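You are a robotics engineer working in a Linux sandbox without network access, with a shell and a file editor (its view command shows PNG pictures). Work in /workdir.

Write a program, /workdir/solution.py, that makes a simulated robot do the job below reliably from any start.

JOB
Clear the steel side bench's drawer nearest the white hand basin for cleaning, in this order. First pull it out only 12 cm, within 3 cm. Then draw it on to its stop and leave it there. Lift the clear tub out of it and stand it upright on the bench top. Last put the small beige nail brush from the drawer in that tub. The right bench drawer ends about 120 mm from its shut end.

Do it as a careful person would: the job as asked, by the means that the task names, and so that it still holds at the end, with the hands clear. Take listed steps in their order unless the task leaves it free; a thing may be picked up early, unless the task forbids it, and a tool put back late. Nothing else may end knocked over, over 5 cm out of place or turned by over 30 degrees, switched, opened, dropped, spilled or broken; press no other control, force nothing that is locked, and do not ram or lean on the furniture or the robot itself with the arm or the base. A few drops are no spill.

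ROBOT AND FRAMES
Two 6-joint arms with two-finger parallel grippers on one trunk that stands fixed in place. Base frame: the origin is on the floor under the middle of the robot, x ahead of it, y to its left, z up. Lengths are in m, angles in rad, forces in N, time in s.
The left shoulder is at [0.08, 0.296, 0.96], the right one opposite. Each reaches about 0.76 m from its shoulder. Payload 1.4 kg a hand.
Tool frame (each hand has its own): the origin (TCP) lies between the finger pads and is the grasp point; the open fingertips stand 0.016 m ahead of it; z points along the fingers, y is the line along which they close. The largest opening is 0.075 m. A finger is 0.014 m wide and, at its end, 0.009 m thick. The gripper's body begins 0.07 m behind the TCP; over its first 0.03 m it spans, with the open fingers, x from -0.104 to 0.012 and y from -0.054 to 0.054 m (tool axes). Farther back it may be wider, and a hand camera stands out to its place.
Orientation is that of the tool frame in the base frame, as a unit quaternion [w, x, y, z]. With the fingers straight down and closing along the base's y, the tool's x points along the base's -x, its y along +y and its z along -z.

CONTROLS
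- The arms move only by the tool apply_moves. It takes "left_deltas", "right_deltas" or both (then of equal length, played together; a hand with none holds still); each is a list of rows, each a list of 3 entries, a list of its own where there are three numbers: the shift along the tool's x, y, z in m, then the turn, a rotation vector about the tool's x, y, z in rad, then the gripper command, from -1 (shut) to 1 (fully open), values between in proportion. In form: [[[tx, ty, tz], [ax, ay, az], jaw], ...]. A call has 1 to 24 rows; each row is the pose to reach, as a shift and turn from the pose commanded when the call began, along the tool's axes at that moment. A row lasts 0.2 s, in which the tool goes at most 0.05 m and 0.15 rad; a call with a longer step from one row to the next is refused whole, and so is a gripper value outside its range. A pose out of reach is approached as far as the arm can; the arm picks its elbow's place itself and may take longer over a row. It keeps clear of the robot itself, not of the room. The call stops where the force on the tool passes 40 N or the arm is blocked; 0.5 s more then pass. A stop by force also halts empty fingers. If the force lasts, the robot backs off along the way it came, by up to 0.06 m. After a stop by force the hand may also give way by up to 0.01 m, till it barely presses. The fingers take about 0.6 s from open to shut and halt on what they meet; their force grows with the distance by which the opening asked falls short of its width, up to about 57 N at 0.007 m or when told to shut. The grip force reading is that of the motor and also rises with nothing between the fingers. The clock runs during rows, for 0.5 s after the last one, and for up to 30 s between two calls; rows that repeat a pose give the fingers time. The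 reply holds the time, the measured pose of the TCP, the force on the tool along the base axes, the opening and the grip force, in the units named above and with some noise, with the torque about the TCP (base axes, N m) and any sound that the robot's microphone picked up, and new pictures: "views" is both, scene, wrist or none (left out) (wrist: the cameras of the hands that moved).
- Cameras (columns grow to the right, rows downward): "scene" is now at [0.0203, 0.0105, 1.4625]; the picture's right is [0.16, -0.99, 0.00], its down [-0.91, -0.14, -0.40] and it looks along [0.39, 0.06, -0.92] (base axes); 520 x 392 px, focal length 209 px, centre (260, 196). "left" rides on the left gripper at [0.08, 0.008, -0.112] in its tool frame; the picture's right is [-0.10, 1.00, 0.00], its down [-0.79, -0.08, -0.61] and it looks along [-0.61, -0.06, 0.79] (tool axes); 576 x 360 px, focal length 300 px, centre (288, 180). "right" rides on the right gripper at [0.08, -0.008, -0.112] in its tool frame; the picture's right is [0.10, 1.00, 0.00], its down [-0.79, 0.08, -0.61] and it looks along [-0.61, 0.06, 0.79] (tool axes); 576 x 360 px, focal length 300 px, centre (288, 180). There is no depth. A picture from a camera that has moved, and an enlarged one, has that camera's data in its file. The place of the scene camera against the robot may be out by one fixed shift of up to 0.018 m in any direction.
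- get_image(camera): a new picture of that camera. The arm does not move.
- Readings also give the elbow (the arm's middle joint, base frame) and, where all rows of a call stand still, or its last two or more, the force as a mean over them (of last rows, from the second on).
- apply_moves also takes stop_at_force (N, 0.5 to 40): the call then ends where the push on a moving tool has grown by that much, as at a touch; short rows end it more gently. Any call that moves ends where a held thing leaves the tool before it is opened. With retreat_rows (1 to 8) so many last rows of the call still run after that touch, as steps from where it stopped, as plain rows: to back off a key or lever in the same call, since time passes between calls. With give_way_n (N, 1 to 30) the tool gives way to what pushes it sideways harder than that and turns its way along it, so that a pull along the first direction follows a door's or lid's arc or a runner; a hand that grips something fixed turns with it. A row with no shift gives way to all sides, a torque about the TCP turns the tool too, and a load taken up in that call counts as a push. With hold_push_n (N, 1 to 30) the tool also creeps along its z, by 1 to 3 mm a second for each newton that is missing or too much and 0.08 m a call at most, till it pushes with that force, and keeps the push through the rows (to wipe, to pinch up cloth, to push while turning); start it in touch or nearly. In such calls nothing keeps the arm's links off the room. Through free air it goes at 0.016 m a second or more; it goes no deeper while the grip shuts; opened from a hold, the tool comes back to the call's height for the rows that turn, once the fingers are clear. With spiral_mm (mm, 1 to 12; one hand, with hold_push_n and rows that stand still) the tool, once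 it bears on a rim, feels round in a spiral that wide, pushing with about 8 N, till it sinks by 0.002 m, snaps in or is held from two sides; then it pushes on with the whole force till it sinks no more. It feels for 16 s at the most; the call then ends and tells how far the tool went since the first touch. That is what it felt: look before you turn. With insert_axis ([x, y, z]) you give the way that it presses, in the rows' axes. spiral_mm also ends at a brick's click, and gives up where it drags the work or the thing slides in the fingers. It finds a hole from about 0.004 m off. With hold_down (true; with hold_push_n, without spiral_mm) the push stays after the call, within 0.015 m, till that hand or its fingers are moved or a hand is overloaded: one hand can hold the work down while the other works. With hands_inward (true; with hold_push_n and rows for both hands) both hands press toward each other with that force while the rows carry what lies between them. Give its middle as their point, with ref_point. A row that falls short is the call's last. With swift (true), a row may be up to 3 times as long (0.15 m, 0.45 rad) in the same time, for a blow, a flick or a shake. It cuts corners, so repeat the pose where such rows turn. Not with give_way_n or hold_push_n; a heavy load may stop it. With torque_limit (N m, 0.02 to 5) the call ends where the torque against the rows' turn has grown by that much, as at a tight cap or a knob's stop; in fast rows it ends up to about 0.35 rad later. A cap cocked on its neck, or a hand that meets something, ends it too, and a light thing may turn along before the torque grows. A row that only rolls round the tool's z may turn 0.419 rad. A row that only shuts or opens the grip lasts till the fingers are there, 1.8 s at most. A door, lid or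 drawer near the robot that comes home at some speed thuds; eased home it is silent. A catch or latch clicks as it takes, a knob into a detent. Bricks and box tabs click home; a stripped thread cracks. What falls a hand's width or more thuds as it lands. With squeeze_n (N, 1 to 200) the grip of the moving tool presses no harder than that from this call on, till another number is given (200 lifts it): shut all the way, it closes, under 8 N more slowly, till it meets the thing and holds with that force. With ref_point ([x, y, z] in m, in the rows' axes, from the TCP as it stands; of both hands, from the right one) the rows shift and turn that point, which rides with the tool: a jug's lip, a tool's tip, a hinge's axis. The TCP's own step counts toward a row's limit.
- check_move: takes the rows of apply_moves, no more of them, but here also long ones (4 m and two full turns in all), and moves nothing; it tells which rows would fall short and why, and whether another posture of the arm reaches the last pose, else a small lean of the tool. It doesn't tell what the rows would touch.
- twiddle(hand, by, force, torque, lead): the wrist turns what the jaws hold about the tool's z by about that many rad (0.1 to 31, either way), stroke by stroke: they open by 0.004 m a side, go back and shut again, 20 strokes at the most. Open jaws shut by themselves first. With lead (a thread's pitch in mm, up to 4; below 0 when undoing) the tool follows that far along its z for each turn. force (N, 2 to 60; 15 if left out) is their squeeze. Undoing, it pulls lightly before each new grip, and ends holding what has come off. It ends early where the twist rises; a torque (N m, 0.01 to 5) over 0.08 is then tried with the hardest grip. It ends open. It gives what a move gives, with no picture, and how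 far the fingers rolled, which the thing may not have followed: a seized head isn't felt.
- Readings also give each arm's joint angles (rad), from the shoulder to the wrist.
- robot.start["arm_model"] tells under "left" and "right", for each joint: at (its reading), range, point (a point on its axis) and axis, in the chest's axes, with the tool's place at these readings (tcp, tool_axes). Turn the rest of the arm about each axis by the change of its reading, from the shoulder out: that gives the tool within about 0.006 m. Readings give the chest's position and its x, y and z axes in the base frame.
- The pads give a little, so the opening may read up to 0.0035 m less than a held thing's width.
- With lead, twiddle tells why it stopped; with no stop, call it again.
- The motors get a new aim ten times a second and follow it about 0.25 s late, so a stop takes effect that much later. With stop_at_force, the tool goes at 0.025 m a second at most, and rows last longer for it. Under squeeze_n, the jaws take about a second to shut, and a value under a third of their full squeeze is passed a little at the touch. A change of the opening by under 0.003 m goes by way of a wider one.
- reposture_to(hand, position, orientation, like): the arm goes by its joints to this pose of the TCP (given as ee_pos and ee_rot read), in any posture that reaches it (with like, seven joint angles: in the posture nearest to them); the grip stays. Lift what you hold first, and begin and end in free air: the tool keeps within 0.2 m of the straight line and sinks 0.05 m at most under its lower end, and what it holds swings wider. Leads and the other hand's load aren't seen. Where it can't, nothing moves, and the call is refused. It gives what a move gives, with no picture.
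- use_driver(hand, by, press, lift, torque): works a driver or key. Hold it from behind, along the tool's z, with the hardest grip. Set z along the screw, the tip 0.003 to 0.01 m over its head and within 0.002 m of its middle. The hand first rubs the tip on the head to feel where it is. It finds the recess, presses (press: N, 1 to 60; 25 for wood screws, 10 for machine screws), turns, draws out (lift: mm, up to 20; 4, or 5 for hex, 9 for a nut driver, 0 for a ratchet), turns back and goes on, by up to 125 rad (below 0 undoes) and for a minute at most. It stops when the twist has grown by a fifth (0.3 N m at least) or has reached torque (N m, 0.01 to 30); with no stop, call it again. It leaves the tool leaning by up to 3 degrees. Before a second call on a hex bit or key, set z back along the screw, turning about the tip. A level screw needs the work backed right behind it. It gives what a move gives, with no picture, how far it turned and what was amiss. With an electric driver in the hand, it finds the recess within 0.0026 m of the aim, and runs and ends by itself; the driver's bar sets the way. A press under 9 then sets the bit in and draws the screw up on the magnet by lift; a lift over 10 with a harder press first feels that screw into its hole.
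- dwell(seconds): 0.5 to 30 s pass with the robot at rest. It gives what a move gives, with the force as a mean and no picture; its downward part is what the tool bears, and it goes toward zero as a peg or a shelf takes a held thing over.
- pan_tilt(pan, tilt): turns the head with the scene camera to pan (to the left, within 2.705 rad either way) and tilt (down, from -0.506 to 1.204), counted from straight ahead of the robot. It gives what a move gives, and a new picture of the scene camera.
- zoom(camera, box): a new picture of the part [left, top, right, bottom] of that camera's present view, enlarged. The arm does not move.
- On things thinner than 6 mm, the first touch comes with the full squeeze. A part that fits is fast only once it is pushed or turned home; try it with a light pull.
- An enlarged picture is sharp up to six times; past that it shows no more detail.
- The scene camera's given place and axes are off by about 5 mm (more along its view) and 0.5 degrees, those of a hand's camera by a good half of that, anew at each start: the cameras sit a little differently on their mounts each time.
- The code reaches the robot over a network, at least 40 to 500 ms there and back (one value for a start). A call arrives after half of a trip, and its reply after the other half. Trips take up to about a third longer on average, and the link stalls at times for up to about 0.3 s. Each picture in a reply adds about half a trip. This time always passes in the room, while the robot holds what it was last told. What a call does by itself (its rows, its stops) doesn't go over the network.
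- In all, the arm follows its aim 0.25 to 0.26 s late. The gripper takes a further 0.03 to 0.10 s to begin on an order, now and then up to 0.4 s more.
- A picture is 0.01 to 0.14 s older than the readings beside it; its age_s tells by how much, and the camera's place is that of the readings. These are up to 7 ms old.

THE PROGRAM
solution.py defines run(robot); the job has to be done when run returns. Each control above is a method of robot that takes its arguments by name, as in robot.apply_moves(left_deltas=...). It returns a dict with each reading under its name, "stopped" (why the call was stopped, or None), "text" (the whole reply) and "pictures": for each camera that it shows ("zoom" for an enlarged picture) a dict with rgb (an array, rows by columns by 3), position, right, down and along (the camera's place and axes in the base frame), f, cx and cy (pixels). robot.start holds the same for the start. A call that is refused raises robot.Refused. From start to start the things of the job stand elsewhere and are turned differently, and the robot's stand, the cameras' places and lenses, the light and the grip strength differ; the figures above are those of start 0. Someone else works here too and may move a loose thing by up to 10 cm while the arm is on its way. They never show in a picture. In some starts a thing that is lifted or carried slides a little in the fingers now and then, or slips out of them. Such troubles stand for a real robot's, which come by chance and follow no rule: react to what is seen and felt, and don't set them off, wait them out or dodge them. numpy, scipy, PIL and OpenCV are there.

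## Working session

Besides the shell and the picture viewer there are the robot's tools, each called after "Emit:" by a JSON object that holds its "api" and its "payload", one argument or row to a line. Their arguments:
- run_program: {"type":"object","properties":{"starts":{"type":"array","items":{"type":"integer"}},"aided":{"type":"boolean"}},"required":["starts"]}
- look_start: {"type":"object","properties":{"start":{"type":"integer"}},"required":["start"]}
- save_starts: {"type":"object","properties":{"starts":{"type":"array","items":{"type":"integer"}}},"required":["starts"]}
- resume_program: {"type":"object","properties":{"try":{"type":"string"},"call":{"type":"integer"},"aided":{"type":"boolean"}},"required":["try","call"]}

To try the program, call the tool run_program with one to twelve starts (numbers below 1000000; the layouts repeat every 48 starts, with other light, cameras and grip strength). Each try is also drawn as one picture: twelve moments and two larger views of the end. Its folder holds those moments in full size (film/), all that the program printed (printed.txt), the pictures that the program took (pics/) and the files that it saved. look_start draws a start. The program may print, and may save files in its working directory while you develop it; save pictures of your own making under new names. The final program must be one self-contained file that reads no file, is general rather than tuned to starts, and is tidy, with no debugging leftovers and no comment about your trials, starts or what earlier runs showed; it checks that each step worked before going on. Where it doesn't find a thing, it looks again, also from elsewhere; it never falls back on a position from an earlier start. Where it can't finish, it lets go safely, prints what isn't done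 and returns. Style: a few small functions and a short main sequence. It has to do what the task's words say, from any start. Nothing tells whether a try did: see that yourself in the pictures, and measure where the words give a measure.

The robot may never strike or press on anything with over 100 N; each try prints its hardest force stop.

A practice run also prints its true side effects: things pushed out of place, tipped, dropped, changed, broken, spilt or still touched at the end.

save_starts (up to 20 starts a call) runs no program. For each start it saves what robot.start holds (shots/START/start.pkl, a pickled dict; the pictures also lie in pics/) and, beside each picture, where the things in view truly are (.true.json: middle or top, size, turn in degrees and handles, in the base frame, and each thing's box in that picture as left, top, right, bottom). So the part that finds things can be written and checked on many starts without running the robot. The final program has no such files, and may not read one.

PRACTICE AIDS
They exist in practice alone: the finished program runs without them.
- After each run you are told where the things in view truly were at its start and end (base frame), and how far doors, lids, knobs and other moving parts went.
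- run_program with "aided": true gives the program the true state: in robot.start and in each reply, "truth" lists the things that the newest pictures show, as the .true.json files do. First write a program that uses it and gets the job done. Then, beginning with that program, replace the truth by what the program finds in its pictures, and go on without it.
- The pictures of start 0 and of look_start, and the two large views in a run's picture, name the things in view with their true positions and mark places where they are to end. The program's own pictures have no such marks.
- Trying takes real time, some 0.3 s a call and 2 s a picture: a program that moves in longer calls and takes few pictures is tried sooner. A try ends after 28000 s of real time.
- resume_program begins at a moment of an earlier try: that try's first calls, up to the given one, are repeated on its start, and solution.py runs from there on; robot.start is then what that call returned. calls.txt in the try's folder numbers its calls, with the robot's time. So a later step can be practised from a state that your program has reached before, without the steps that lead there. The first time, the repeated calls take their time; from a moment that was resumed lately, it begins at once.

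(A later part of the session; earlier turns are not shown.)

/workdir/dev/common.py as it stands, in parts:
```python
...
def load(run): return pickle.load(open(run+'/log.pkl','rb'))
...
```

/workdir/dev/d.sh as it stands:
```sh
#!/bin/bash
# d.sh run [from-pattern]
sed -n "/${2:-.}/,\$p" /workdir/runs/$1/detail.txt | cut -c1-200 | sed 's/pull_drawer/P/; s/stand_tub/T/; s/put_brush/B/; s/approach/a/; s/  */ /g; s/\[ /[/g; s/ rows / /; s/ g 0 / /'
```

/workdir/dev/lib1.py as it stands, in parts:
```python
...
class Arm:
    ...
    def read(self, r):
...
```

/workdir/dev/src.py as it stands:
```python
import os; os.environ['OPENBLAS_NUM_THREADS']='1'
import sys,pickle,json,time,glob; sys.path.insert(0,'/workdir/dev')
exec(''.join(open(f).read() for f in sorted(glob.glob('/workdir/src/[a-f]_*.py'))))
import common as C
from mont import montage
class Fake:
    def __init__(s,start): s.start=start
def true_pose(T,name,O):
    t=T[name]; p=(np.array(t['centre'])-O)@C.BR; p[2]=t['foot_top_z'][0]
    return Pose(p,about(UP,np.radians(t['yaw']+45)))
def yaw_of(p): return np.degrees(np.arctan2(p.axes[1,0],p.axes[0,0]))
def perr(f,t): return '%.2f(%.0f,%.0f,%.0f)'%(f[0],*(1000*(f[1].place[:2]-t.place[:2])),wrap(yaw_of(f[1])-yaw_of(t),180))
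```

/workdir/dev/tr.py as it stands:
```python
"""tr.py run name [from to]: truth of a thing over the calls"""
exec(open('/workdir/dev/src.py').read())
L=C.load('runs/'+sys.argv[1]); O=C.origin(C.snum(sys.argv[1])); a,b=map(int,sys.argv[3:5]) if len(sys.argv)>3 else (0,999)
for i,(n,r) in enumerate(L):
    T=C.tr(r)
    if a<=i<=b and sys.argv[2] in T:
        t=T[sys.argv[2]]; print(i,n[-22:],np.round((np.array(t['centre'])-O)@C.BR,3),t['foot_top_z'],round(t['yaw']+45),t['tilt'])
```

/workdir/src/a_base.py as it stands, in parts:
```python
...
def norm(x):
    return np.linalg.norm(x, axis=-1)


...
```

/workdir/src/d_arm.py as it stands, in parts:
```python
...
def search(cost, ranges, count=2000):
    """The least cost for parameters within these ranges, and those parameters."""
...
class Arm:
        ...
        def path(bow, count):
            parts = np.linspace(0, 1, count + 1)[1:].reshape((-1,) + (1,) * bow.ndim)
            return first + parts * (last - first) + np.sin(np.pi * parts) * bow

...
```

Emit:
{"api": "run_program", "payload": {
  "starts": [1,2,5,6,7,8,9,10,11,12,13,14],
  "aided": true
}}

```text
start 1: the program ran to its end; ended at 250 s after 98 calls; force stops 0; side effects: none; picture: runs/017_start1/film.png
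truly, at the start (base frame, m): right bench drawer middle [0.822, 0.178, 0.714], slid to 0.0 (shut 0.0, open 0.36); steel pan middle [0.532, 0.457, 0.91], turned -45.0 degrees; middle bench drawer middle [0.535, 0.465, 0.714], slid to 0.0 (shut 0.0, open 0.36)
truly, at the end (base frame, m): right bench drawer middle [0.568, -0.077, 0.714], slid to 0.3599 (shut 0.0, open 0.36); clear tub middle [0.65, 0.169, 0.91], turned -64.0 degrees; side bench top [0.58, 0.58, 0.86], turned -135.0 degrees; nail brush middle [0.666, 0.137, 0.881], turned 15.0 degrees; steel pan middle [0.532, 0.457, 0.91], turned -45.0 degrees; flour scoop middle [0.36, 0.626, 0.887], turned -43.0 degrees; middle bench drawer middle [0.535, 0.465, 0.714], slid to 0.0 (shut 0.0, open 0.36)
truly, parts that move: right bench drawer slides from 0 (shut) to 360 (open) mm: 0 at the start, 0 to 360 on the way, 359.9 at the end; middle bench drawer slides from 0 (shut) to 360 (open) mm: 0 at the start, 0 to 0 on the way, 0 at the end
Done.
END out 0.3599 tub [-0.116  0.078  0.86 ] 0 brush [ 0.034 -0.011  0.004]

start 2: the program ran to its end; ended at 665 s after 206 calls; force stops 0; side effects: none; picture: runs/017_start2/film.png
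truly, at the start (base frame, m): right bench drawer middle [0.787, 0.213, 0.714], slid to 0.0 (shut 0.0, open 0.36); steel pan middle [0.496, 0.492, 0.91], turned -45.0 degrees; middle bench drawer middle [0.5, 0.5, 0.714], slid to 0.0 (shut 0.0, open 0.36)
truly, at the end (base frame, m): right bench drawer middle [0.533, -0.042, 0.714], slid to 0.36 (shut 0.0, open 0.36); clear tub middle [0.622, 0.199, 0.91], turned 110.0 degrees; side bench top [0.544, 0.615, 0.86], turned -135.0 degrees; nail brush middle [0.379, -0.033, 0.698], turned -72.0 degrees; steel pan middle [0.496, 0.492, 0.91], turned -45.0 degrees; middle bench drawer middle [0.5, 0.5, 0.714], slid to 0.0 (shut 0.0, open 0.36)
truly, parts that move: right bench drawer slides from 0 (shut) to 360 (open) mm: 0 at the start, 0 to 360 on the way, 360 at the end; middle bench drawer slides from 0 (shut) to 360 (open) mm: 0 at the start, 0 to 0 on the way, 0 at the end
Trouble while trying to put the brush in the tub: the left arm was stopped (stopped in row 10 (left hand): the held thing left the tool; the commanded pose is now the measured one)
Trouble while trying to put the brush in the tub: the hand met something on its way
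Trouble while trying to put the brush in the tub: the hand met something on its way
Trouble while trying to put the brush in the tub: the hand met something on its way
Trouble while trying to put the brush in the tub: the brush was moved
Trouble while trying to put the brush in the tub: the hand met something on its way
Trouble while trying to put the brush in the tub: the hand met something on its way
Trouble while trying to put the brush in the tub: the hand met something on its way
Not done: could not put the brush in the tub, nor do what comes after
END out 0.36 tub [-0.107  0.08   0.86 ] 0 brush [-0.008 -0.336 -0.179]

start 5: the program ran to its end; ended at 285 s after 100 calls; force stops 0; side effects: none; picture: runs/017_start5/film.png
truly, at the start (base frame, m): right bench drawer middle [0.822, 0.107, 0.714], slid to 0.0 (shut 0.0, open 0.36); steel pan middle [0.532, 0.386, 0.91], turned -45.0 degrees; flour scoop middle [0.36, 0.556, 0.887], turned -43.0 degrees; middle bench drawer middle [0.535, 0.394, 0.714], slid to 0.0 (shut 0.0, open 0.36)
truly, at the end (base frame, m): right bench drawer middle [0.568, -0.148, 0.714], slid to 0.36 (shut 0.0, open 0.36); clear tub middle [0.676, 0.095, 0.91], turned -29.0 degrees; side bench top [0.58, 0.509, 0.86], turned -135.0 degrees; nail brush middle [0.682, 0.08, 0.882], turned -2.0 degrees; flour scoop middle [0.36, 0.556, 0.887], turned -43.0 degrees; steel pan middle [0.532, 0.386, 0.91], turned -45.0 degrees; tray of chicken breast middle [0.198, 0.716, 0.884], turned -47.0 degrees; middle bench drawer middle [0.535, 0.394, 0.714], slid to 0.0 (shut 0.0, open 0.36)
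truly, parts that move: right bench drawer slides from 0 (shut) to 360 (open) mm: 0 at the start, 0 to 360 on the way, 360 at the end; middle bench drawer slides from 0 (shut) to 360 (open) mm: 0 at the start, 0 to 0 on the way, 0 at the end; left bench drawer slides from 0 (shut) to 360 (open) mm: 0 at the start, 0 to 0 on the way, 0 at the end; double wall unit light button slides from 0 (shut) to 2 (open) mm: -0 at the start, -0 to -0 on the way, -0 at the end
Done.
END out 0.36 tub [-0.095  0.094  0.86 ] 0 brush [ 0.015 -0.006  0.004]

start 6: the program ran to its end; ended at 264 s after 96 calls; force stops 0; side effects: none; picture: runs/017_start6/film.png
truly, at the start (base frame, m): right bench drawer middle [0.787, 0.142, 0.714], slid to 0.0 (shut 0.0, open 0.36); steel pan middle [0.496, 0.422, 0.91], turned -45.0 degrees; middle bench drawer middle [0.5, 0.429, 0.714], slid to 0.0 (shut 0.0, open 0.36)
truly, at the end (base frame, m): right bench drawer middle [0.533, -0.112, 0.714], slid to 0.3599 (shut 0.0, open 0.36); clear tub middle [0.602, 0.142, 0.91], turned -178.0 degrees; side bench top [0.544, 0.544, 0.86], turned -135.0 degrees; nail brush middle [0.618, 0.119, 0.881], turned -177.0 degrees; flour scoop middle [0.325, 0.591, 0.887], turned -43.0 degrees; steel pan middle [0.496, 0.422, 0.91], turned -45.0 degrees; middle bench drawer middle [0.5, 0.429, 0.714], slid to 0.0 (shut 0.0, open 0.36)
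truly, parts that move: right bench drawer slides from 0 (shut) to 360 (open) mm: 0 at the start, 0 to 360 on the way, 359.9 at the end; middle bench drawer slides from 0 (shut) to 360 (open) mm: 0 at the start, 0 to 0 on the way, 0 at the end
Done.
END out 0.3599 tub [-0.131  0.076  0.86 ] 0 brush [ 0.028 -0.005  0.004]

start 7: the program ran to its end; ended at 264 s after 95 calls; force stops 0; side effects: none; picture: runs/017_start7/film.png
truly, at the start (base frame, m): right bench drawer middle [0.787, 0.142, 0.714], slid to 0.0 (shut 0.0, open 0.36); steel pan middle [0.496, 0.422, 0.91], turned -45.0 degrees; middle bench drawer middle [0.5, 0.429, 0.714], slid to 0.0 (shut 0.0, open 0.36)
truly, at the end (base frame, m): right bench drawer middle [0.533, -0.112, 0.714], slid to 0.36 (shut 0.0, open 0.36); clear tub middle [0.637, 0.147, 0.91], turned 154.0 degrees; side bench top [0.544, 0.544, 0.86], turned -135.0 degrees; nail brush middle [0.604, 0.136, 0.909], turned 44.0 degrees; steel pan middle [0.496, 0.422, 0.91], turned -45.0 degrees; flour scoop middle [0.325, 0.591, 0.887], turned -43.0 degrees; middle bench drawer middle [0.5, 0.429, 0.714], slid to 0.0 (shut 0.0, open 0.36)
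truly, parts that move: right bench drawer slides from 0 (shut) to 360 (open) mm: 0 at the start, 0 to 360 on the way, 360 at the end; middle bench drawer slides from 0 (shut) to 360 (open) mm: 0 at the start, 0 to 0 on the way, 0 at the end
Done.
END out 0.36 tub [-0.11   0.104  0.86 ] 0 brush [-0.016 -0.031 -0.002]

start 8: the program ran to its end; ended at 346 s after 122 calls; force stops 0; side effects: none; picture: runs/017_start8/film.png
truly, at the start (base frame, m): right bench drawer middle [0.822, 0.178, 0.714], slid to 0.0 (shut 0.0, open 0.36); steel pan middle [0.532, 0.457, 0.91], turned -45.0 degrees; middle bench drawer middle [0.535, 0.465, 0.714], slid to 0.0 (shut 0.0, open 0.36)
truly, at the end (base frame, m): right bench drawer middle [0.568, -0.077, 0.714], slid to 0.36 (shut 0.0, open 0.36); clear tub middle [0.707, 0.203, 0.91], turned -179.0 degrees; side bench top [0.58, 0.58, 0.86], turned -135.0 degrees; nail brush middle [0.718, 0.227, 0.882], turned 166.0 degrees; flour scoop middle [0.36, 0.626, 0.887], turned -43.0 degrees; steel pan middle [0.532, 0.457, 0.91], turned -45.0 degrees; tray of chicken breast middle [0.198, 0.787, 0.884], turned -47.0 degrees; middle bench drawer middle [0.535, 0.465, 0.714], slid to 0.0 (shut 0.0, open 0.36)
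truly, parts that move: right bench drawer slides from 0 (shut) to 360 (open) mm: 0 at the start, 0 to 360 on the way, 360 at the end; middle bench drawer slides from 0 (shut) to 360 (open) mm: 0 at the start, 0 to 0 on the way, 0 at the end
Done.
END out 0.36 tub [-0.1    0.142  0.86 ] 0 brush [-0.009  0.025  0.004]

start 9: the program ran to its end; ended at 231 s after 94 calls; force stops 0; side effects: none; picture: runs/017_start9/film.png
truly, at the start (base frame, m): right bench drawer middle [0.787, 0.142, 0.714], slid to 0.0 (shut 0.0, open 0.36); steel pan middle [0.496, 0.422, 0.91], turned -45.0 degrees; middle bench drawer middle [0.5, 0.429, 0.714], slid to 0.0 (shut 0.0, open 0.36)
truly, at the end (base frame, m): right bench drawer middle [0.533, -0.112, 0.714], slid to 0.36 (shut 0.0, open 0.36); clear tub middle [0.632, 0.134, 0.91], turned 149.0 degrees; side bench top [0.544, 0.544, 0.86], turned -135.0 degrees; nail brush middle [0.659, 0.114, 0.881], turned -118.0 degrees; steel pan middle [0.496, 0.422, 0.91], turned -45.0 degrees; flour scoop middle [0.325, 0.591, 0.887], turned -43.0 degrees; middle bench drawer middle [0.5, 0.429, 0.714], slid to 0.0 (shut 0.0, open 0.36)
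truly, parts that move: right bench drawer slides from 0 (shut) to 360 (open) mm: 0 at the start, 0 to 360 on the way, 360 at the end; middle bench drawer slides from 0 (shut) to 360 (open) mm: 0 at the start, 0 to 0 on the way, 0 at the end
Done.
END out 0.36 tub [-0.104  0.091  0.86 ] 0 brush [0.033 0.005 0.004]

start 10: the program ran to its end; ended at 334 s after 118 calls; force stops 0; side effects: none; picture: runs/017_start10/film.png
truly, at the start (base frame, m): right bench drawer middle [0.787, 0.213, 0.714], slid to 0.0 (shut 0.0, open 0.36); steel pan middle [0.496, 0.492, 0.91], turned -45.0 degrees; middle bench drawer middle [0.5, 0.5, 0.714], slid to 0.0 (shut 0.0, open 0.36)
truly, at the end (base frame, m): right bench drawer middle [0.533, -0.042, 0.714], slid to 0.3599 (shut 0.0, open 0.36); clear tub middle [0.662, 0.216, 0.91], turned 173.0 degrees; side bench top [0.544, 0.615, 0.86], turned -135.0 degrees; nail brush middle [0.661, 0.238, 0.881], turned -166.0 degrees; steel pan middle [0.496, 0.492, 0.91], turned -45.0 degrees; flour scoop middle [0.325, 0.662, 0.887], turned -43.0 degrees; middle bench drawer middle [0.5, 0.5, 0.714], slid to 0.0 (shut 0.0, open 0.36)
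truly, parts that move: right bench drawer slides from 0 (shut) to 360 (open) mm: 0 at the start, 0 to 360 on the way, 359.9 at the end; middle bench drawer slides from 0 (shut) to 360 (open) mm: 0 at the start, 0 to 0 on the way, 0 at the end
Done.
END out 0.3599 tub [-0.091  0.12   0.86 ] 0 brush [-0.016  0.015  0.004]

start 11: the program ran to its end; ended at 412 s after 133 calls; force stops 0; side effects: none; picture: runs/017_start11/film.png
truly, at the start (base frame, m): right bench drawer middle [0.787, 0.142, 0.714], slid to 0.0 (shut 0.0, open 0.36); steel pan middle [0.496, 0.422, 0.91], turned -45.0 degrees; middle bench drawer middle [0.5, 0.429, 0.714], slid to 0.0 (shut 0.0, open 0.36)
truly, at the end (base frame, m): right bench drawer middle [0.533, -0.112, 0.714], slid to 0.36 (shut 0.0, open 0.36); clear tub middle [0.671, 0.133, 0.91], turned 32.0 degrees; side bench top [0.544, 0.544, 0.86], turned -135.0 degrees; nail brush middle [0.649, 0.165, 0.881], turned -152.0 degrees; steel pan middle [0.496, 0.422, 0.91], turned -45.0 degrees; flour scoop middle [0.325, 0.591, 0.887], turned -43.0 degrees; middle bench drawer middle [0.5, 0.429, 0.714], slid to 0.0 (shut 0.0, open 0.36); tray of chicken breast middle [0.162, 0.752, 0.884], turned -47.0 degrees
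truly, parts that move: right bench drawer slides from 0 (shut) to 360 (open) mm: 0 at the start, 0 to 360 on the way, 360 at the end; middle bench drawer slides from 0 (shut) to 360 (open) mm: 0 at the start, 0 to 0 on the way, 0 at the end
Done.
END out 0.36 tub [-0.076  0.118  0.86 ] 0 brush [-0.038  0.007  0.004]

start 12: the program ran to its end; ended at 293 s after 95 calls; force stops 0; side effects: none; picture: runs/017_start12/film.png
truly, at the start (base frame, m): right bench drawer middle [0.787, 0.142, 0.714], slid to 0.0 (shut 0.0, open 0.36); steel pan middle [0.496, 0.422, 0.91], turned -45.0 degrees; middle bench drawer middle [0.5, 0.429, 0.714], slid to 0.0 (shut 0.0, open 0.36)
truly, at the end (base frame, m): right bench drawer middle [0.533, -0.112, 0.714], slid to 0.36 (shut 0.0, open 0.36); clear tub middle [0.608, 0.141, 0.91], turned 27.0 degrees; side bench top [0.544, 0.544, 0.86], turned -135.0 degrees; nail brush middle [0.608, 0.114, 0.881], turned -151.0 degrees; steel pan middle [0.496, 0.422, 0.91], turned -45.0 degrees; flour scoop middle [0.325, 0.591, 0.887], turned -43.0 degrees; middle bench drawer middle [0.5, 0.429, 0.714], slid to 0.0 (shut 0.0, open 0.36); tray of chicken breast middle [0.162, 0.752, 0.884], turned -47.0 degrees
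truly, parts that move: right bench drawer slides from 0 (shut) to 360 (open) mm: 0 at the start, 0 to 360 on the way, 360 at the end; middle bench drawer slides from 0 (shut) to 360 (open) mm: 0 at the start, 0 to 0 on the way, 0 at the end
Done.
END out 0.36 tub [-0.126  0.079  0.86 ] 0 brush [ 0.019 -0.019  0.004]

start 13: the program ran to its end; ended at 585 s after 207 calls; force stops 0; side effects: none; picture: runs/017_start13/film.png
truly, at the start (base frame, m): right bench drawer middle [0.822, 0.107, 0.714], slid to 0.0 (shut 0.0, open 0.36); steel pan middle [0.532, 0.386, 0.91], turned -45.0 degrees; middle bench drawer middle [0.535, 0.394, 0.714], slid to 0.0 (shut 0.0, open 0.36)
truly, at the end (base frame, m): right bench drawer middle [0.569, -0.147, 0.714], slid to 0.359 (shut 0.0, open 0.36); clear tub middle [0.677, 0.088, 0.91], turned 145.0 degrees; side bench top [0.58, 0.509, 0.86], turned -135.0 degrees; nail brush middle [0.424, -0.076, 0.698], turned -132.0 degrees; flour scoop middle [0.36, 0.556, 0.887], turned -43.0 degrees; steel pan middle [0.532, 0.386, 0.91], turned -45.0 degrees; tray of chicken breast middle [0.198, 0.716, 0.884], turned -47.0 degrees; middle bench drawer middle [0.535, 0.394, 0.714], slid to 0.0 (shut 0.0, open 0.36)
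truly, parts that move: right bench drawer slides from 0 (shut) to 360 (open) mm: 0 at the start, 0 to 360 on the way, 359 at the end; middle bench drawer slides from 0 (shut) to 360 (open) mm: 0 at the start, 0 to 0 on the way, 0 at the end; left bench drawer slides from 0 (shut) to 360 (open) mm: 0 at the start, 0 to 0 on the way, 0 at the end
Trouble while trying to put the brush in the tub: the hand met something on its way
Trouble while trying to put the brush in the tub: the hand met something on its way
Trouble while trying to put the brush in the tub: the hand met something on its way
Trouble while trying to put the brush in the tub: the hand met something on its way
Trouble while trying to put the brush in the tub: the hand met something on its way
Trouble while trying to put the brush in the tub: the hand met something on its way
Trouble while trying to put the brush in the tub: the hand met something on its way
Trouble while trying to put the brush in the tub: the hand met something on its way
Not done: could not put the brush in the tub, nor do what comes after
END out 0.359 tub [-0.09  0.09  0.86] 0 brush [-0.063 -0.295 -0.179]

start 14: the program ran to its end; ended at 248 s after 98 calls; force stops 0; side effects: none; picture: runs/017_start14/film.png
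truly, at the start (base frame, m): right bench drawer middle [0.752, 0.178, 0.714], slid to 0.0 (shut 0.0, open 0.36); steel pan middle [0.461, 0.457, 0.91], turned -45.0 degrees; middle bench drawer middle [0.465, 0.465, 0.714], slid to 0.0 (shut 0.0, open 0.36)
truly, at the end (base frame, m): right bench drawer middle [0.497, -0.077, 0.714], slid to 0.36 (shut 0.0, open 0.36); clear tub middle [0.646, 0.154, 0.91], turned -67.0 degrees; side bench top [0.509, 0.58, 0.86], turned -135.0 degrees; nail brush middle [0.635, 0.127, 0.909], turned -149.0 degrees; steel pan middle [0.461, 0.457, 0.91], turned -45.0 degrees; flour scoop middle [0.289, 0.626, 0.887], turned -43.0 degrees; middle bench drawer middle [0.465, 0.465, 0.714], slid to 0.0 (shut 0.0, open 0.36)
truly, parts that move: right bench drawer slides from 0 (shut) to 360 (open) mm: 0 at the start, 0 to 360 on the way, 360 at the end; middle bench drawer slides from 0 (shut) to 360 (open) mm: 0 at the start, 0 to 0 on the way, 0 at the end; double wall unit light button slides from 0 (shut) to 2 (open) mm: -0 at the start, -0 to -0 on the way, -0 at the end
Done.
END out 0.36 tub [-0.058  0.115  0.86 ] 0 brush [ 0.011 -0.027 -0.002]
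```

```bash
cd /workdir; dev/d.sh 017_start13 'plan_brush' | grep -v -e ' reg ' -e 'find clear' -e '0.86 0.[012]' | cut -c1-170 | head -42
```

```text
 171 search plan_brush 9.6 [-0.683, -0.073, 0.122, -0.19, 0.033, 0.028]
 171 search plan_brush 9.4 [-0.976, -0.086, 0.137, -0.189, 0.033, 0.03]
 171 search plan_release 0.8 [0.419, 1.016, -0.102, -0.018, -0.016, 0.061]
 171 search plan_release 1.1 [1.175, 1.384, -0.003, -0.019, -0.017, 0.074]
 171 search plan_survey 0.0 [-0.035, 0.194, 0.33]
 198 #69 B.a.survey.travel l 20 f [-9 0 -2] w 0.0748 at [-0.228 -0.201 0.931] lag [1 0 -2] 1 
 198 find nail brush hand 0.682 0.00 [-0.185 -0.315 0.682] 0 err [-32. -109. 1.] 87 tilt 0
 205 #71 B.a.travel l 21 f [-7 -2 1] w 0.0603 at [-0.161 -0.181 0.83 ] lag [-4 1 -8] 1 
 205 find nail brush hand 0.682 0.49 [-0.155 -0.217 0.682] 87 err [-2. -11. 1.] -6 tilt 0
 205 find nail brush head 0.682 0.44 [-0.151 -0.207 0.682] 96 err [2. -1. 1.] 3 tilt 0
 208 #74 B.a.move l 2 f [-10 0 0] w 0.0603 at [-0.169 -0.181 0.819] lag [-1 2 -5] 1 
 209 #75 B.a.move l 1 f [-7 0 -1] w 0.0603 at [-0.167 -0.181 0.82 ] lag [1 3 -4] 1 
 213 #76 B.a.move l 14 f [-10 -3 7] w 0.0603 at [-0.159 -0.174 0.725] lag [5 4 -16] 1 
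 214 #77 B.a.move l 2 f [-11 -1 12] w 0.0603 at [-0.159 -0.174 0.724] lag [10 6 -26] 3 
 215 #78 B.a.move l 2 f [-8 -1 18] w 0.0603 at [-0.158 -0.174 0.723] lag [14 8 -36] 4 
 215 FAILED the hand met something on its way
 217 #79 let_go.let_go.release l 5 f [-8 -1 2] w 0.0603 at [-0.159 -0.176 0.726] lag [1 2 -3] 1 
 219 #80 let_go.let_go.release l 5 f [-3 0 1] w 0.0603 at [-0.159 -0.176 0.726] lag [1 2 -3] 1 
 222 #81 let_go.let_go.move l 14 f [-1 1 -2] w 0.0603 at [-0.171 -0.18 0.823] lag [3 0 10] 1 
 230 #83 B.T.find.rest.rest.travel l 3 f [2 2 2] w 0.0603 at [-0.571 0.114 1.086] lag [-2 0 -1] 1 
 230 find nail brush head 0.682 0.46 [-0.151 -0.205 0.682] 96 err [2. 1. 1.] 3 tilt 0
 230 search plan_brush 9.7 [-0.263, -0.052, 0.145, -0.195, 0.033, 0.029]
 230 search plan_brush 9.4 [-0.977, -0.07, 0.131, -0.191, 0.033, 0.029]
 230 search plan_release 0.8 [0.405, 1.133, -0.095, -0.016, -0.018, 0.061]
 230 search plan_release 1.1 [1.304, 1.399, -0.002, -0.021, -0.016, 0.075]
 230 search plan_survey 0.0 [0.007, 0.194, 0.33]
 250 #88 B.a.survey.travel l 19 f [-11 1 -3] w 0.0751 at [-0.228 -0.204 0.932] lag [0 0 -4] 1 
 250 find nail brush hand 0.682 0.00 [-0.185 -0.315 0.682] 0 err [-32. -109. 1.] 87 tilt 0
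 256 #90 B.a.travel l 19 f [2 0 2] w 0.0597 at [-0.164 -0.183 0.829] lag [-1 2 -7] 1 
 256 find nail brush hand 0.682 0.53 [-0.153 -0.209 0.682] 90 err [0. -3. 1.] -3 tilt 0
 256 find nail brush head 0.682 0.44 [-0.151 -0.207 0.682] 96 err [2. -1. 1.] 3 tilt 0
 260 #93 B.a.move l 2 f [-2 -1 1] w 0.0597 at [-0.167 -0.183 0.82 ] lag [0 3 -5] 1 
 264 #94 B.a.move l 14 f [-11 -1 8] w 0.0597 at [-0.157 -0.173 0.723] lag [3 4 -15] 1 
 265 #95 B.a.move l 2 f [-12 -2 10] w 0.0597 at [-0.158 -0.173 0.722] lag [6 5 -23] 2 
 266 #96 B.a.move l 2 f [-3 0 12] w 0.0597 at [-0.157 -0.173 0.722] lag [9 6 -31] 3 
 266 FAILED the hand met something on its way
 268 #97 let_go.let_go.release l 5 f [-2 -1 1] w 0.0597 at [-0.158 -0.174 0.724] lag [0 1 -2] 0 
 269 #98 let_go.let_go.release l 5 f [-1 -2 1] w 0.0597 at [-0.158 -0.174 0.725] lag [0 1 -3] 0 
 273 #99 let_go.let_go.move l 14 f [-1 1 -3] w 0.0597 at [-0.172 -0.18 0.821] lag [4 -2 10] 1 
 279 #100 B.T.find.rest.rest.travel l 23 f [1 2 4] w 0.0597 at [-0.572 0.114 1.086] lag [-1 0 -1] 0 
 279 find nail brush head 0.682 0.46 [-0.151 -0.205 0.682] 96 err [2. 1. 1.] 3 tilt 0
 279 search plan_brush 9.6 [-0.94, -0.082, 0.154, -0.19, 0.033, 0.028]
```

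```bash
cd /workdir; dev/d.sh 017_start2 'plan_brush' | grep -v -e ' reg ' -e 'find clear' -e '0.86 0.[012]' | cut -c1-170 | head -64
```

```text
 167 search plan_brush 1.7 [0.728, -0.297, 0.57, -0.051, 0.021, 0.027]
 167 search plan_brush 4.5 [-0.7, 0.299, 0.659, 0.292, 0.033, 0.032]
 167 search plan_release 0.9 [-1.251, 0.626, -0.345, -0.011, -0.002, 0.06]
 167 search plan_release 1.3 [-1.222, 1.5, 0.001, -0.035, 0.012, 0.077]
 167 search plan_survey 0.0 [-0.004, 0.213, 0.33]
 195 #71 B.a.survey.travel l 17 f [-5 1 -2] w 0.0744 at [-0.198 -0.223 0.929] lag [1 -1 -1] 1 
 195 find nail brush hand 0.682 0.62 [-0.115 -0.221 0.682] 123 err [-0. -0. 1.] -2 tilt 0
 201 #73 B.a.travel l 16 f [2 0 0] w 0.0598 at [-0.11 -0.207 0.814] lag [0 1 -4] 0 
 201 find nail brush hand 0.682 0.56 [-0.109 -0.219 0.682] 123 err [6. 2. 1.] -2 tilt 0
 201 find nail brush head 0.682 0.68 [-0.117 -0.223 0.682] 129 err [-2. -2. 1.] 4 tilt 0
 205 #76 B.a.move l 1 f [3 -1 0] w 0.0598 at [-0.109 -0.207 0.811] lag [-1 1 -5] 0 
 209 #77 B.a.move l 14 f [-3 0 2] w 0.0598 at [-0.103 -0.235 0.711] lag [-2 -2 -6] 1 
 211 #78 B.take l 5 f [1 0 1] w 0.0349 g 50 at [-0.103 -0.236 0.711] lag [-2 -1 -6] 1 | in hand [26 -2 -1] foot 0.681 tilt 1
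 211 search plan_release 0.9 [-1.326, 0.667, -0.25, -0.002, 0.001, 0.059]
 214 #79 B.lift l 2 f [0 1 -1] w 0.0349 g 51 at [-0.106 -0.236 0.712] lag [2 -1 7] 0 | in hand [26 -2 0] foot 0.681 tilt 2
 217 #80 B.move l 14 f [-1 -1 -4] w 0.0349 g 51 at [-0.116 -0.208 0.808] lag [5 2 11] 2 | in hand [24 -2 1] foot 0.777 tilt 3
 220 TEXT stopped in row 10 (left hand): the held thing left the tool; the commanded pose is now the measured one
 220 FAILED the left arm was stopped (stopped in row 10 (left hand): the held thing left the tool; the commanded pose is now the measured one)
 221 #82 let_go.let_go.release l 1 f [3 1 2] w 0.0000 g 38 at [-0.111 -0.206 0.922] lag [0 0 0] 0 
 223 #83 let_go.let_go.release l 5 f [0 -1 0] w 0.0598 at [-0.111 -0.206 0.922] lag [0 0 0] 0 
 226 #84 let_go.let_go.move l 14 f [-7 -2 -3] w 0.0598 at [-0.112 -0.199 0.951] lag [-4 27 71] 1 
 226 search travel 35.7 [-0.415, -0.414, 0.7, -0.7, 0.097, -0.24]
 235 #86 B.T.find.rest.rest.travel l 14 f [-1 1 -3] w 0.0598 at [-0.473 0.054 1.006] lag [0 26 79] 1 
 242 #89 B.find.rest.rest.travel l 2 f [-1 3 3] w 0.0598 at [-0.472 0.054 1.011] lag [-1 25 74] 0 
 242 find nail brush head 0.682 0.57 [-0.119 -0.261 0.682] 153 err [-4. -5. 1.] 0 tilt 180
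 242 search plan_brush 2.0 [0.377, 0.278, 0.102, -0.238, -0.024, 0.032]
 242 search plan_brush 6.4 [0.228, 0.3, 0.101, -0.056, -0.033, 0.023]
 242 search plan_release 0.8 [-1.88, 0.603, -0.104, -0.008, -0.009, 0.057]
 242 search plan_release 3.0 [-1.248, 1.338, 0.024, -0.026, 0.01, 0.13]
 242 search plan_survey 0.0 [-0.007, 0.197, 0.33]
 261 #92 B.a.survey.travel l 22 f [-5 0 0] w 0.0748 at [-0.194 -0.279 0.858] lag [-3 24 71] 1 
 261 find nail brush hand 0.682 0.45 [-0.129 -0.255 0.682] 153 err [-14. 1. 1.] 0 tilt 180
 261 search plan_brush 1.7 [0.852, 0.267, 0.106, -0.214, -0.016, 0.032]
 261 search plan_brush 4.5 [0.856, 0.3, -0.071, -0.055, -0.033, 0.022]
 261 search plan_release 0.8 [-1.667, 0.562, -0.268, -0.006, -0.002, 0.057]
 261 search plan_release 3.4 [-1.268, 1.333, 0.048, -0.023, 0.016, 0.13]
 261 search plan_survey 0.0 [-0.017, 0.189, 0.33]
 273 #94 B.a.survey.travel l 5 f [-1 0 -1] w 0.0748 at [-0.2 -0.272 0.854] lag [-5 23 76] 1 
 273 find nail brush hand 0.682 0.42 [-0.129 -0.255 0.682] 153 err [-14. 1. 1.] 0 tilt 180
 278 #96 B.a.travel l 8 f [-9 1 2] w 0.0598 at [-0.142 -0.256 0.755] lag [-5 22 71] 1 
 278 find nail brush hand 0.682 0.43 [-0.129 -0.251 0.682] 156 err [-14. 5. 1.] 3 tilt 180
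 278 find nail brush head 0.682 0.22 [-0.151 -0.275 0.682] 84 err [-36. -19. 1.] -69 tilt 180
 284 #99 B.a.move l 10 f [0 -1 -2] w 0.0598 at [-0.152 -0.238 0.814] lag [1 26 82] 1 
 284 FAILED the hand met something on its way
 287 #100 let_go.let_go.release l 11 f [-5 2 3] w 0.0597 at [-0.148 -0.258 0.75 ] lag [-4 20 65] 1 
 289 #101 let_go.let_go.release l 5 f [-5 3 3] w 0.0597 at [-0.148 -0.258 0.75 ] lag [-4 20 65] 1 
 292 #102 let_go.let_go.move l 14 f [0 0 -3] w 0.0598 at [-0.154 -0.25 0.841] lag [0 27 82] 1 
 298 #103 B.T.find.rest.rest.travel l 20 f [1 3 4] w 0.0598 at [-0.47 0.054 1.01 ] lag [-4 26 75] 1 
 305 #106 B.find.rest.rest.travel l 7 f [-1 2 4] w 0.0598 at [-0.471 0.056 1.016] lag [-2 24 68] 1 
 305 find nail brush head 0.682 0.57 [-0.119 -0.261 0.682] 153 err [-4. -5. 1.] 0 tilt 180
 305 search plan_brush 2.0 [0.579, 0.271, 0.104, -0.245, -0.024, 0.032]
 305 search plan_brush 6.4 [0.837, 0.3, 0.13, -0.051, -0.033, 0.024]
 305 search plan_release 0.7 [-1.88, 0.553, -0.382, -0.027, -0.004, 0.054]
 305 search plan_release 3.0 [-1.279, 1.35, 0.064, -0.02, 0.01, 0.13]
 305 search plan_survey 0.0 [-0.001, 0.185, 0.33]
 325 #109 B.a.survey.travel l 24 f [-4 1 0] w 0.0748 at [-0.191 -0.278 0.858] lag [-3 22 71] 1 
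 325 find nail brush hand 0.682 0.46 [-0.129 -0.255 0.682] 153 err [-14. 1. 1.] 0 tilt 180
 325 search plan_brush 1.7 [0.27, 0.259, 0.099, -0.226, -0.017, 0.032]
 325 search plan_brush 4.6 [0.442, 0.3, -0.084, -0.059, -0.033, 0.024]
 325 search plan_release 0.5 [-1.881, 0.572, -0.272, -0.018, -0.001, 0.049]
 325 search plan_release 3.4 [-1.247, 1.271, 0.092, -0.029, 0.023, 0.13]
 325 search plan_survey 0.0 [0.001, 0.179, 0.33]
 337 #111 B.a.survey.travel l 5 f [5 1 -2] w 0.0748 at [-0.201 -0.274 0.854] lag [-1 23 76] 1 
 337 find nail brush hand 0.682 0.43 [-0.129 -0.253 0.682] 150 err [-14. 3. 1.] -3 tilt 180
```

```bash
cd /workdir; grep -E "find nail brush head 0.682" runs/017_start13/detail.txt | head -3; grep -E 'TEXT' runs/017_start*/detail.txt | cut -c1-200 | head; python3 - <<'E'
import pickle
L=pickle.load(open('runs/017_start2/log.pkl','rb'))
for i in (81,84,85):
    print(i,L[i][0]); print(L[i][1]['text'][:900]); print([k for k in L[i][1]])
E
python3 dev/tr.py 017_start13 'nail brush' 0 70 | head -30
```

```text
   84   find nail brush head 0.682 0.47 [-0.151 -0.205  0.682] 96 err [2. 1. 1.] 3 tilt 0
  171   find nail brush head 0.682 0.46 [-0.151 -0.205  0.682] 96 err [2. 1. 1.] 3 tilt 0
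  205   find nail brush head 0.682 0.44 [-0.151 -0.207  0.682] 96 err [ 2. -1.  1.] 3 tilt 0
runs/017_start2/detail.txt:  220 TEXT stopped in row 10 (left hand): the held thing left the tool; the commanded pose is now the measured one
81 put_brush.move
t: 220.2
left_ee_pos: [0.4116, -0.0005, 0.9254]
left_ee_rot: [0.125, 0.814, 0.501, -0.265]
left_wrist_force: [2.8, -1.5, 0.5]
left_wrist_torque: [0.05, 0.01, 0.06]
left_width: 0.0
left_gripper_force: 36.9
left_joint angles: [0.583, 0.813, 0.0, 0.918, 1.407, 0.974, -1.454]
left_elbow: [0.2375, 0.1811, 1.1424]
right_ee_pos: [0.3654, -0.4551, 1.0895]
right_ee_rot: [0.491, 0.232, 0.833, -0.106]
right_wrist_force: [-0.3, -0.4, -0.3]
right_wrist_torque: [0.04, 0.03, 0.0]
right_width: 0.0396
right_gripper_force: 0.0
right_joint angles: [-0.473, -0.438, 0.0, 2.059, 0.468, 1.581, 0.065]
right_elbow: [-0.0236, -0.2599, 1.1997]
left joints allow a turn about the tool's z of: [0.524, -0.524]
chest position: [-0.0, 0.0, 0.9598]
chest axes: [[1.0, 0.0, 0.0], [0.0, 1.0, 0.0], [0.0, 0.0, 1.0]]
head pan, tilt: [0.058, 0.876]
stopped in row 10 (left hand): the held thing left the tool; the commanded pose 
['stopped', 'text', 't', 'left_ee_pos', 'left_ee_rot', 'left_wrist_force', 'left_wrist_torque', 'left_width', 'left_gripper_force', 'left_joint angles', 'left_elbow', 'right_ee_pos', 'right_ee_rot', 'right_wrist_force', 'right_wrist_torque', 'right_width', 'right_gripper_force', 'right_joint angles', 'right_elbow', "left joints allow a turn about the tool's z of", 'chest position', 'chest axes', 'head pan, tilt', 'stopped in row 10 (left hand)', 'truth', 'pictures']
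84 let_go.let_go.move
t: 225.5
left_ee_pos: [0.4151, 0.0051, 0.9543]
left_ee_rot: [0.13, 0.815, 0.499, -0.263]
left_wrist_force: [-6.2, 3.4, -3.2]
left_wrist_torque: [-0.01, -0.1, 0.03]
left_width: 0.0598
left_gripper_force: 0.0
left_joint angles: [0.569, 0.827, 0.0, 0.777, 1.532, 0.974, -1.471]
left_elbow: [0.2409, 0.1863, 1.1415]
left hand out of reach, approached as far as the arm can: row 6 (row 6: joint 4 at its end (1 is at the shoulder); short by 0.013 m and 0.0 rad)
right_ee_pos: [0.3654, -0.4552, 1.0895]
right_ee_rot: [0.49, 0.232, 0.833, -0.106]
right_wrist_force: [-0.8, 0.2, -0.5]
right_wrist_torque: [-0.01, 0.02, 0.02]
right_width: 0.0396
right_gripper_force: 0.0
right_joint angles: [-0.473, -0.438, 0.0, 2.059, 0.468, 1.581, 0.065]
right_elbow: [-0.0236, -0.2599, 1.1997]
left joints allow a turn about the tool's z of: [0.524, 0.0]
chest position: [-0.0, 0.0, 0.9598]
chest axes: [[1.0, 0.0, 0.0], [
['stopped', 'text', 't', 'left_ee_pos', 'left_ee_rot', 'left_wrist_force', 'left_wrist_torque', 'left_width', 'left_gripper_force', 'left_joint angles', 'left_elbow', 'left hand out of reach, approached as far as the arm can', 'right_ee_pos', 'right_ee_rot', 'right_wrist_force', 'right_wrist_torque', 'right_width', 'right_gripper_force', 'right_joint angles', 'right_elbow', "left joints allow a turn about the tool's z of", 'chest position', 'chest axes', 'head pan, tilt', 'truth', 'pictures']
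85 put_brush.stand_tub.find.rest.rest.travel
t: 231.8
left_ee_pos: [0.3769, 0.4737, 1.0058]
left_ee_rot: [0.434, 0.152, 0.856, 0.237]
left_wrist_force: [2.7, 2.3, 3.3]
left_wrist_torque: [-0.03, 0.02, -0.1]
left_width: 0.0598
left_gripper_force: 0.1
left_joint angles: [-0.478, -0.38, 0.0, 2.379, 0.115, 1.44, -0.754]
left_elbow: [-0.012, 0.2629, 1.2047]
right_ee_pos: [0.3654, -0.4551, 1.0895]
right_ee_rot: [0.49, 0.232, 0.833, -0.106]
right_wrist_force: [-0.7, -0.9, -0.1]
right_wrist_torque: [0.01, 0.02, 0.05]
right_width: 0.0396
right_gripper_force: 0.1
right_joint angles: [-0.473, -0.438, 0.0, 2.059, 0.468, 1.581, 0.065]
right_elbow: [-0.0236, -0.2599, 1.1997]
left joints allow a turn about the tool's z of: [1.222, -2.967]
chest position: [-0.0, 0.0, 0.9598]
chest axes: [[1.0, 0.0, 0.0], [0.0, 1.0, 0.0], [0.0, 0.0, 1.0]]
head pan, tilt: [0.058, 0.876]
['stopped', 'text', 't', 'left_ee_pos', 'left_ee_rot', 'left_wrist_force', 'left_wrist_torque', 'left_width', 'left_gripper_force', 'left_joint angles', 'left_elbow', 'right_ee_pos', 'right_ee_rot', 'right_wrist_force', 'right_wrist_torque', 'right_width', 'right_gripper_force', 'right_joint angles', 'right_elbow', "left joints allow a turn about the tool's z of", 'chest position', 'chest axes', 'head pan, tilt', 'truth', 'pictures']
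20 verview.look._enlarged [-0.153  0.038  0.698] [0.681, 0.715] -87 0
21 verview.look._enlarged [-0.153  0.038  0.698] [0.681, 0.715] -87 0
22 pull_drawer.travel [-0.153  0.038  0.698] [0.681, 0.715] -87 0
23 pull_drawer.look [-0.153  0.038  0.698] [0.681, 0.715] -87 0
24 pull_drawer.move [-0.153  0.038  0.698] [0.681, 0.715] -87 0
25 pull_drawer.look [-0.153  0.038  0.698] [0.681, 0.715] -87 0
26 pull_drawer.move [-0.153  0.038  0.698] [0.681, 0.715] -87 0
27 pull_drawer.move [-0.153  0.038  0.698] [0.681, 0.715] -87 0
28 pull_drawer.take [-0.153  0.039  0.698] [0.681, 0.715] -87 0
29 pull_drawer.move [-0.153 -0.162  0.698] [0.681, 0.715] -87 0
30 pull_drawer.move [-0.153 -0.19   0.698] [0.681, 0.715] -87 0
31 pull_drawer.move [-0.153 -0.199  0.698] [0.681, 0.715] -87 0
32 pull_drawer.move [-0.153 -0.204  0.698] [0.681, 0.715] -87 0
33 pull_drawer.move [-0.153 -0.206  0.698] [0.681, 0.715] -87 0
34 pull_drawer.release [-0.153 -0.206  0.698] [0.681, 0.715] -87 0
35 pull_drawer.release [-0.153 -0.206  0.698] [0.681, 0.715] -87 0
36 pull_drawer.move [-0.153 -0.206  0.698] [0.681, 0.715] -87 0
37 rawer.rest.rest.travel [-0.153 -0.206  0.698] [0.681, 0.715] -87 0
38 verview.look._enlarged [-0.153 -0.206  0.698] [0.681, 0.715] -87 0
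39 verview.look._enlarged [-0.153 -0.206  0.698] [0.681, 0.715] -87 0
40 verview.look._enlarged [-0.153 -0.206  0.698] [0.681, 0.715] -87 0
41 verview.look._enlarged [-0.153 -0.206  0.698] [0.681, 0.715] -87 0
42 verview.look._enlarged [-0.153 -0.206  0.698] [0.681, 0.715] -87 0
43 verview.look._enlarged [-0.153 -0.206  0.698] [0.681, 0.715] -87 0
44 approach.survey.travel [-0.153 -0.206  0.698] [0.681, 0.715] -87 0
45 b.approach.survey.look [-0.153 -0.206  0.698] [0.681, 0.715] -87 0
46 nd_tub.approach.travel [-0.153 -0.206  0.698] [0.681, 0.715] -87 0
47 ach.check_unmoved.look [-0.153 -0.206  0.698] [0.681, 0.715] -87 0
48 verview.look._enlarged [-0.153 -0.206  0.698] [0.681, 0.715] -87 0
49 tand_tub.approach.move [-0.153 -0.206  0.698] [0.681, 0.715] -87 0
```

```bash
cd /workdir; cat > dev/ev.py <<'E'
import sys,glob,re,pickle,numpy as np
sys.path.insert(0,'/workdir/dev')
np.set_printoptions(precision=3,suppress=True,linewidth=170)
BR=np.column_stack([np.array([1.,-1,0])/2**.5,np.array([1.,1,0])/2**.5,[0,0,1]])
for run in sorted(glob.glob('/workdir/runs/%s*'%sys.argv[1]),key=lambda r:int(r.split('start')[-1])):
    D=open(run+'/detail.txt').read().split('\n'); L=pickle.load(open(run+'/log.pkl','rb'))
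    out=[run.split('start')[-1].ljust(3)]
    # plan costs
    for what in ('plan_tub','plan_brush','plan_drag'):
        c=[float(l.split()[3]) for l in D if 'search '+what in l]
        if c: out.append(what[5]+':'+','.join('%.1f'%min(a,b) for a,b in zip(c[::2],c[1::2]))[:40])
    # slides
    seg=[];segs=[]
    for l in D:
        m=re.search(r'in hand \[(.*?)\] foot \S+ tilt (\S+)',l)
        if '.take' in l: seg=[];segs.append((l.split()[2][0]+l.split()[3],seg))
        if m: seg.append([float(x) for x in m.group(1).split()]+[float(m.group(2))])
    out.append(' '.join('%s%.0f/%.0f'%(n,np.linalg.norm(np.array(s)[:,:3]-s[0][:3],axis=1).max(),np.array(s)[:,3].max() if n[0]=='s' else 0) for n,s in segs if s))
    f=max(np.linalg.norm(r[s+'_wrist_force']) for n,r in L if 'left_wrist_force' in r for s in('left','right'))
    out.append('F%.0f'%f)
    last={}
    for i,(n,r) in enumerate(L):
        for t in r.get('truth',[]) or []:
            if t['name'] in('clear tub','nail brush') or 'drawer' not in t['name'] and 'centre' in t:
                c=np.array(t['centre'])@BR
                if t['name'] in last and np.linalg.norm(c-last[t['name']][0])>0.008 and 'pull_drawer' not in n and 'pull_drawer' not in L[last[t['name']][1]][0] and not (r.get('left_gripper_force',0)>20 or r.get('right_gripper_force',0)>20):
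                    out.append('[%d %s %s %s]'%(i,t['name'].split()[-1],'.'.join(n.split('.')[-2:]),np.round(1000*(c-last[t['name']][0])).astype(int).tolist()))
                last[t['name']]=(c,i)
    keys={k[:50] for n,r in L for k in r if re.search('reach|short|clear|block|sound',k)}
    print(' '.join(out),*keys)
E
python3 dev/ev.py 017; python3 dev/ev.py 016
```

```text
1   t:4.6,4.4,4.3 b:1.0 sr15/23 pl5/0 F16 [61 tub stand_tub.release [6, 23, -22]] [91 brush put_brush.release [11, 1, -27]]
2   t:1.8 b:1.7,2.0,1.7,2.0,1.7,2.0,1.9,2.0,1.6,2.0, sl8/6 pl3/0 F27 left hand out of reach, approached as far as the a
5   t:1.9 b:1.5 sr10/20 pr6/0 F14 [59 tub stand_tub.release [-1, 4, -17]] [87 brush put_brush.release [40, 9, -58]]
6   t:5.4,5.8,5.9 b:0.0 sr12/23 pl11/0 F13 [59 tub stand_tub.release [8, 6, -23]] [89 brush put_brush.release [23, 7, -30]]
7   t:2.3,2.0,2.0 b:0.2 sr10/25 pr9/0 F13 [61 tub stand_tub.release [-8, 28, -22]] [87 brush put_brush.release [5, -1, -48]]
8   t:7.5,2.3,3.4,2.6,1.9,2.1 b:0.0 sr9/5 sl7/9 pl7/0 F18 [85 tub stand_tub.release [0, 0, -8]] [114 brush put_brush.release [0, 33, -69]]
9   t:1.8 b:8.3 sr10/20 pl14/0 F15 [59 tub stand_tub.release [-4, 8, -19]] [87 brush put_brush.release [5, 5, -38]]
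10  t:3.6,0.8,1.0,0.8 b:0.0 sr23/2 sl14/6 pl13/0 F16 [111 brush put_brush.release [1, 16, -33]]
11  t:2.8,1.5,1.7,1.5 b:0.1 sr5/6 sl8/11 pl4/0 F16 [86 tub stand_tub.release [-1, 5, -12]] [114 brush put_brush.release [-35, 21, -50]]
12  t:4.0,4.0,4.0 b:0.7 sr7/20 pl8/0 F15 [59 tub stand_tub.release [7, 21, -20]] [88 brush put_brush.release [8, 6, -25]]
13  t:2.3,2.3,2.3 b:9.4,9.4,9.4,9.4,9.4,9.4,9.4,9.5 sr9/22 F21 [60 tub stand_tub.release [-4, 13, -20]]
14  t:1.0 b:0.6 sl7/6 pr16/0 F17 [90 brush put_brush.release [8, 1, -18]]
0   t:3.3,1.0,0.4,1.1 b:0.1 sr4/7 sl9/7 pr11/0 F16 [112 brush put_brush.release [17, 45, -82]]
3   t:1.6 b:0.1 sl20/8 pl4/0 F15 [62 tub stand_tub.release [3, 0, -8]] [88 brush put_brush.release [-4, 0, -29]]
19  t:3.3,2.8,1.7 b:0.9 sr11/23 pr4/0 F18 [64 tub stand_tub.release [11, 4, -24]] [92 brush put_brush.release [2, -12, -7]]
44  t:27.5,6.6,28.2,24.4,5.9,26.6,25.5,6.0,28. b:0.1 sr23/1 sr14/6 sr11/26 pr6/0 F17 [128 tub stand_tub.release [12, 9, -22]] [155 brush put_brush.release [19, -8, -40]]
```

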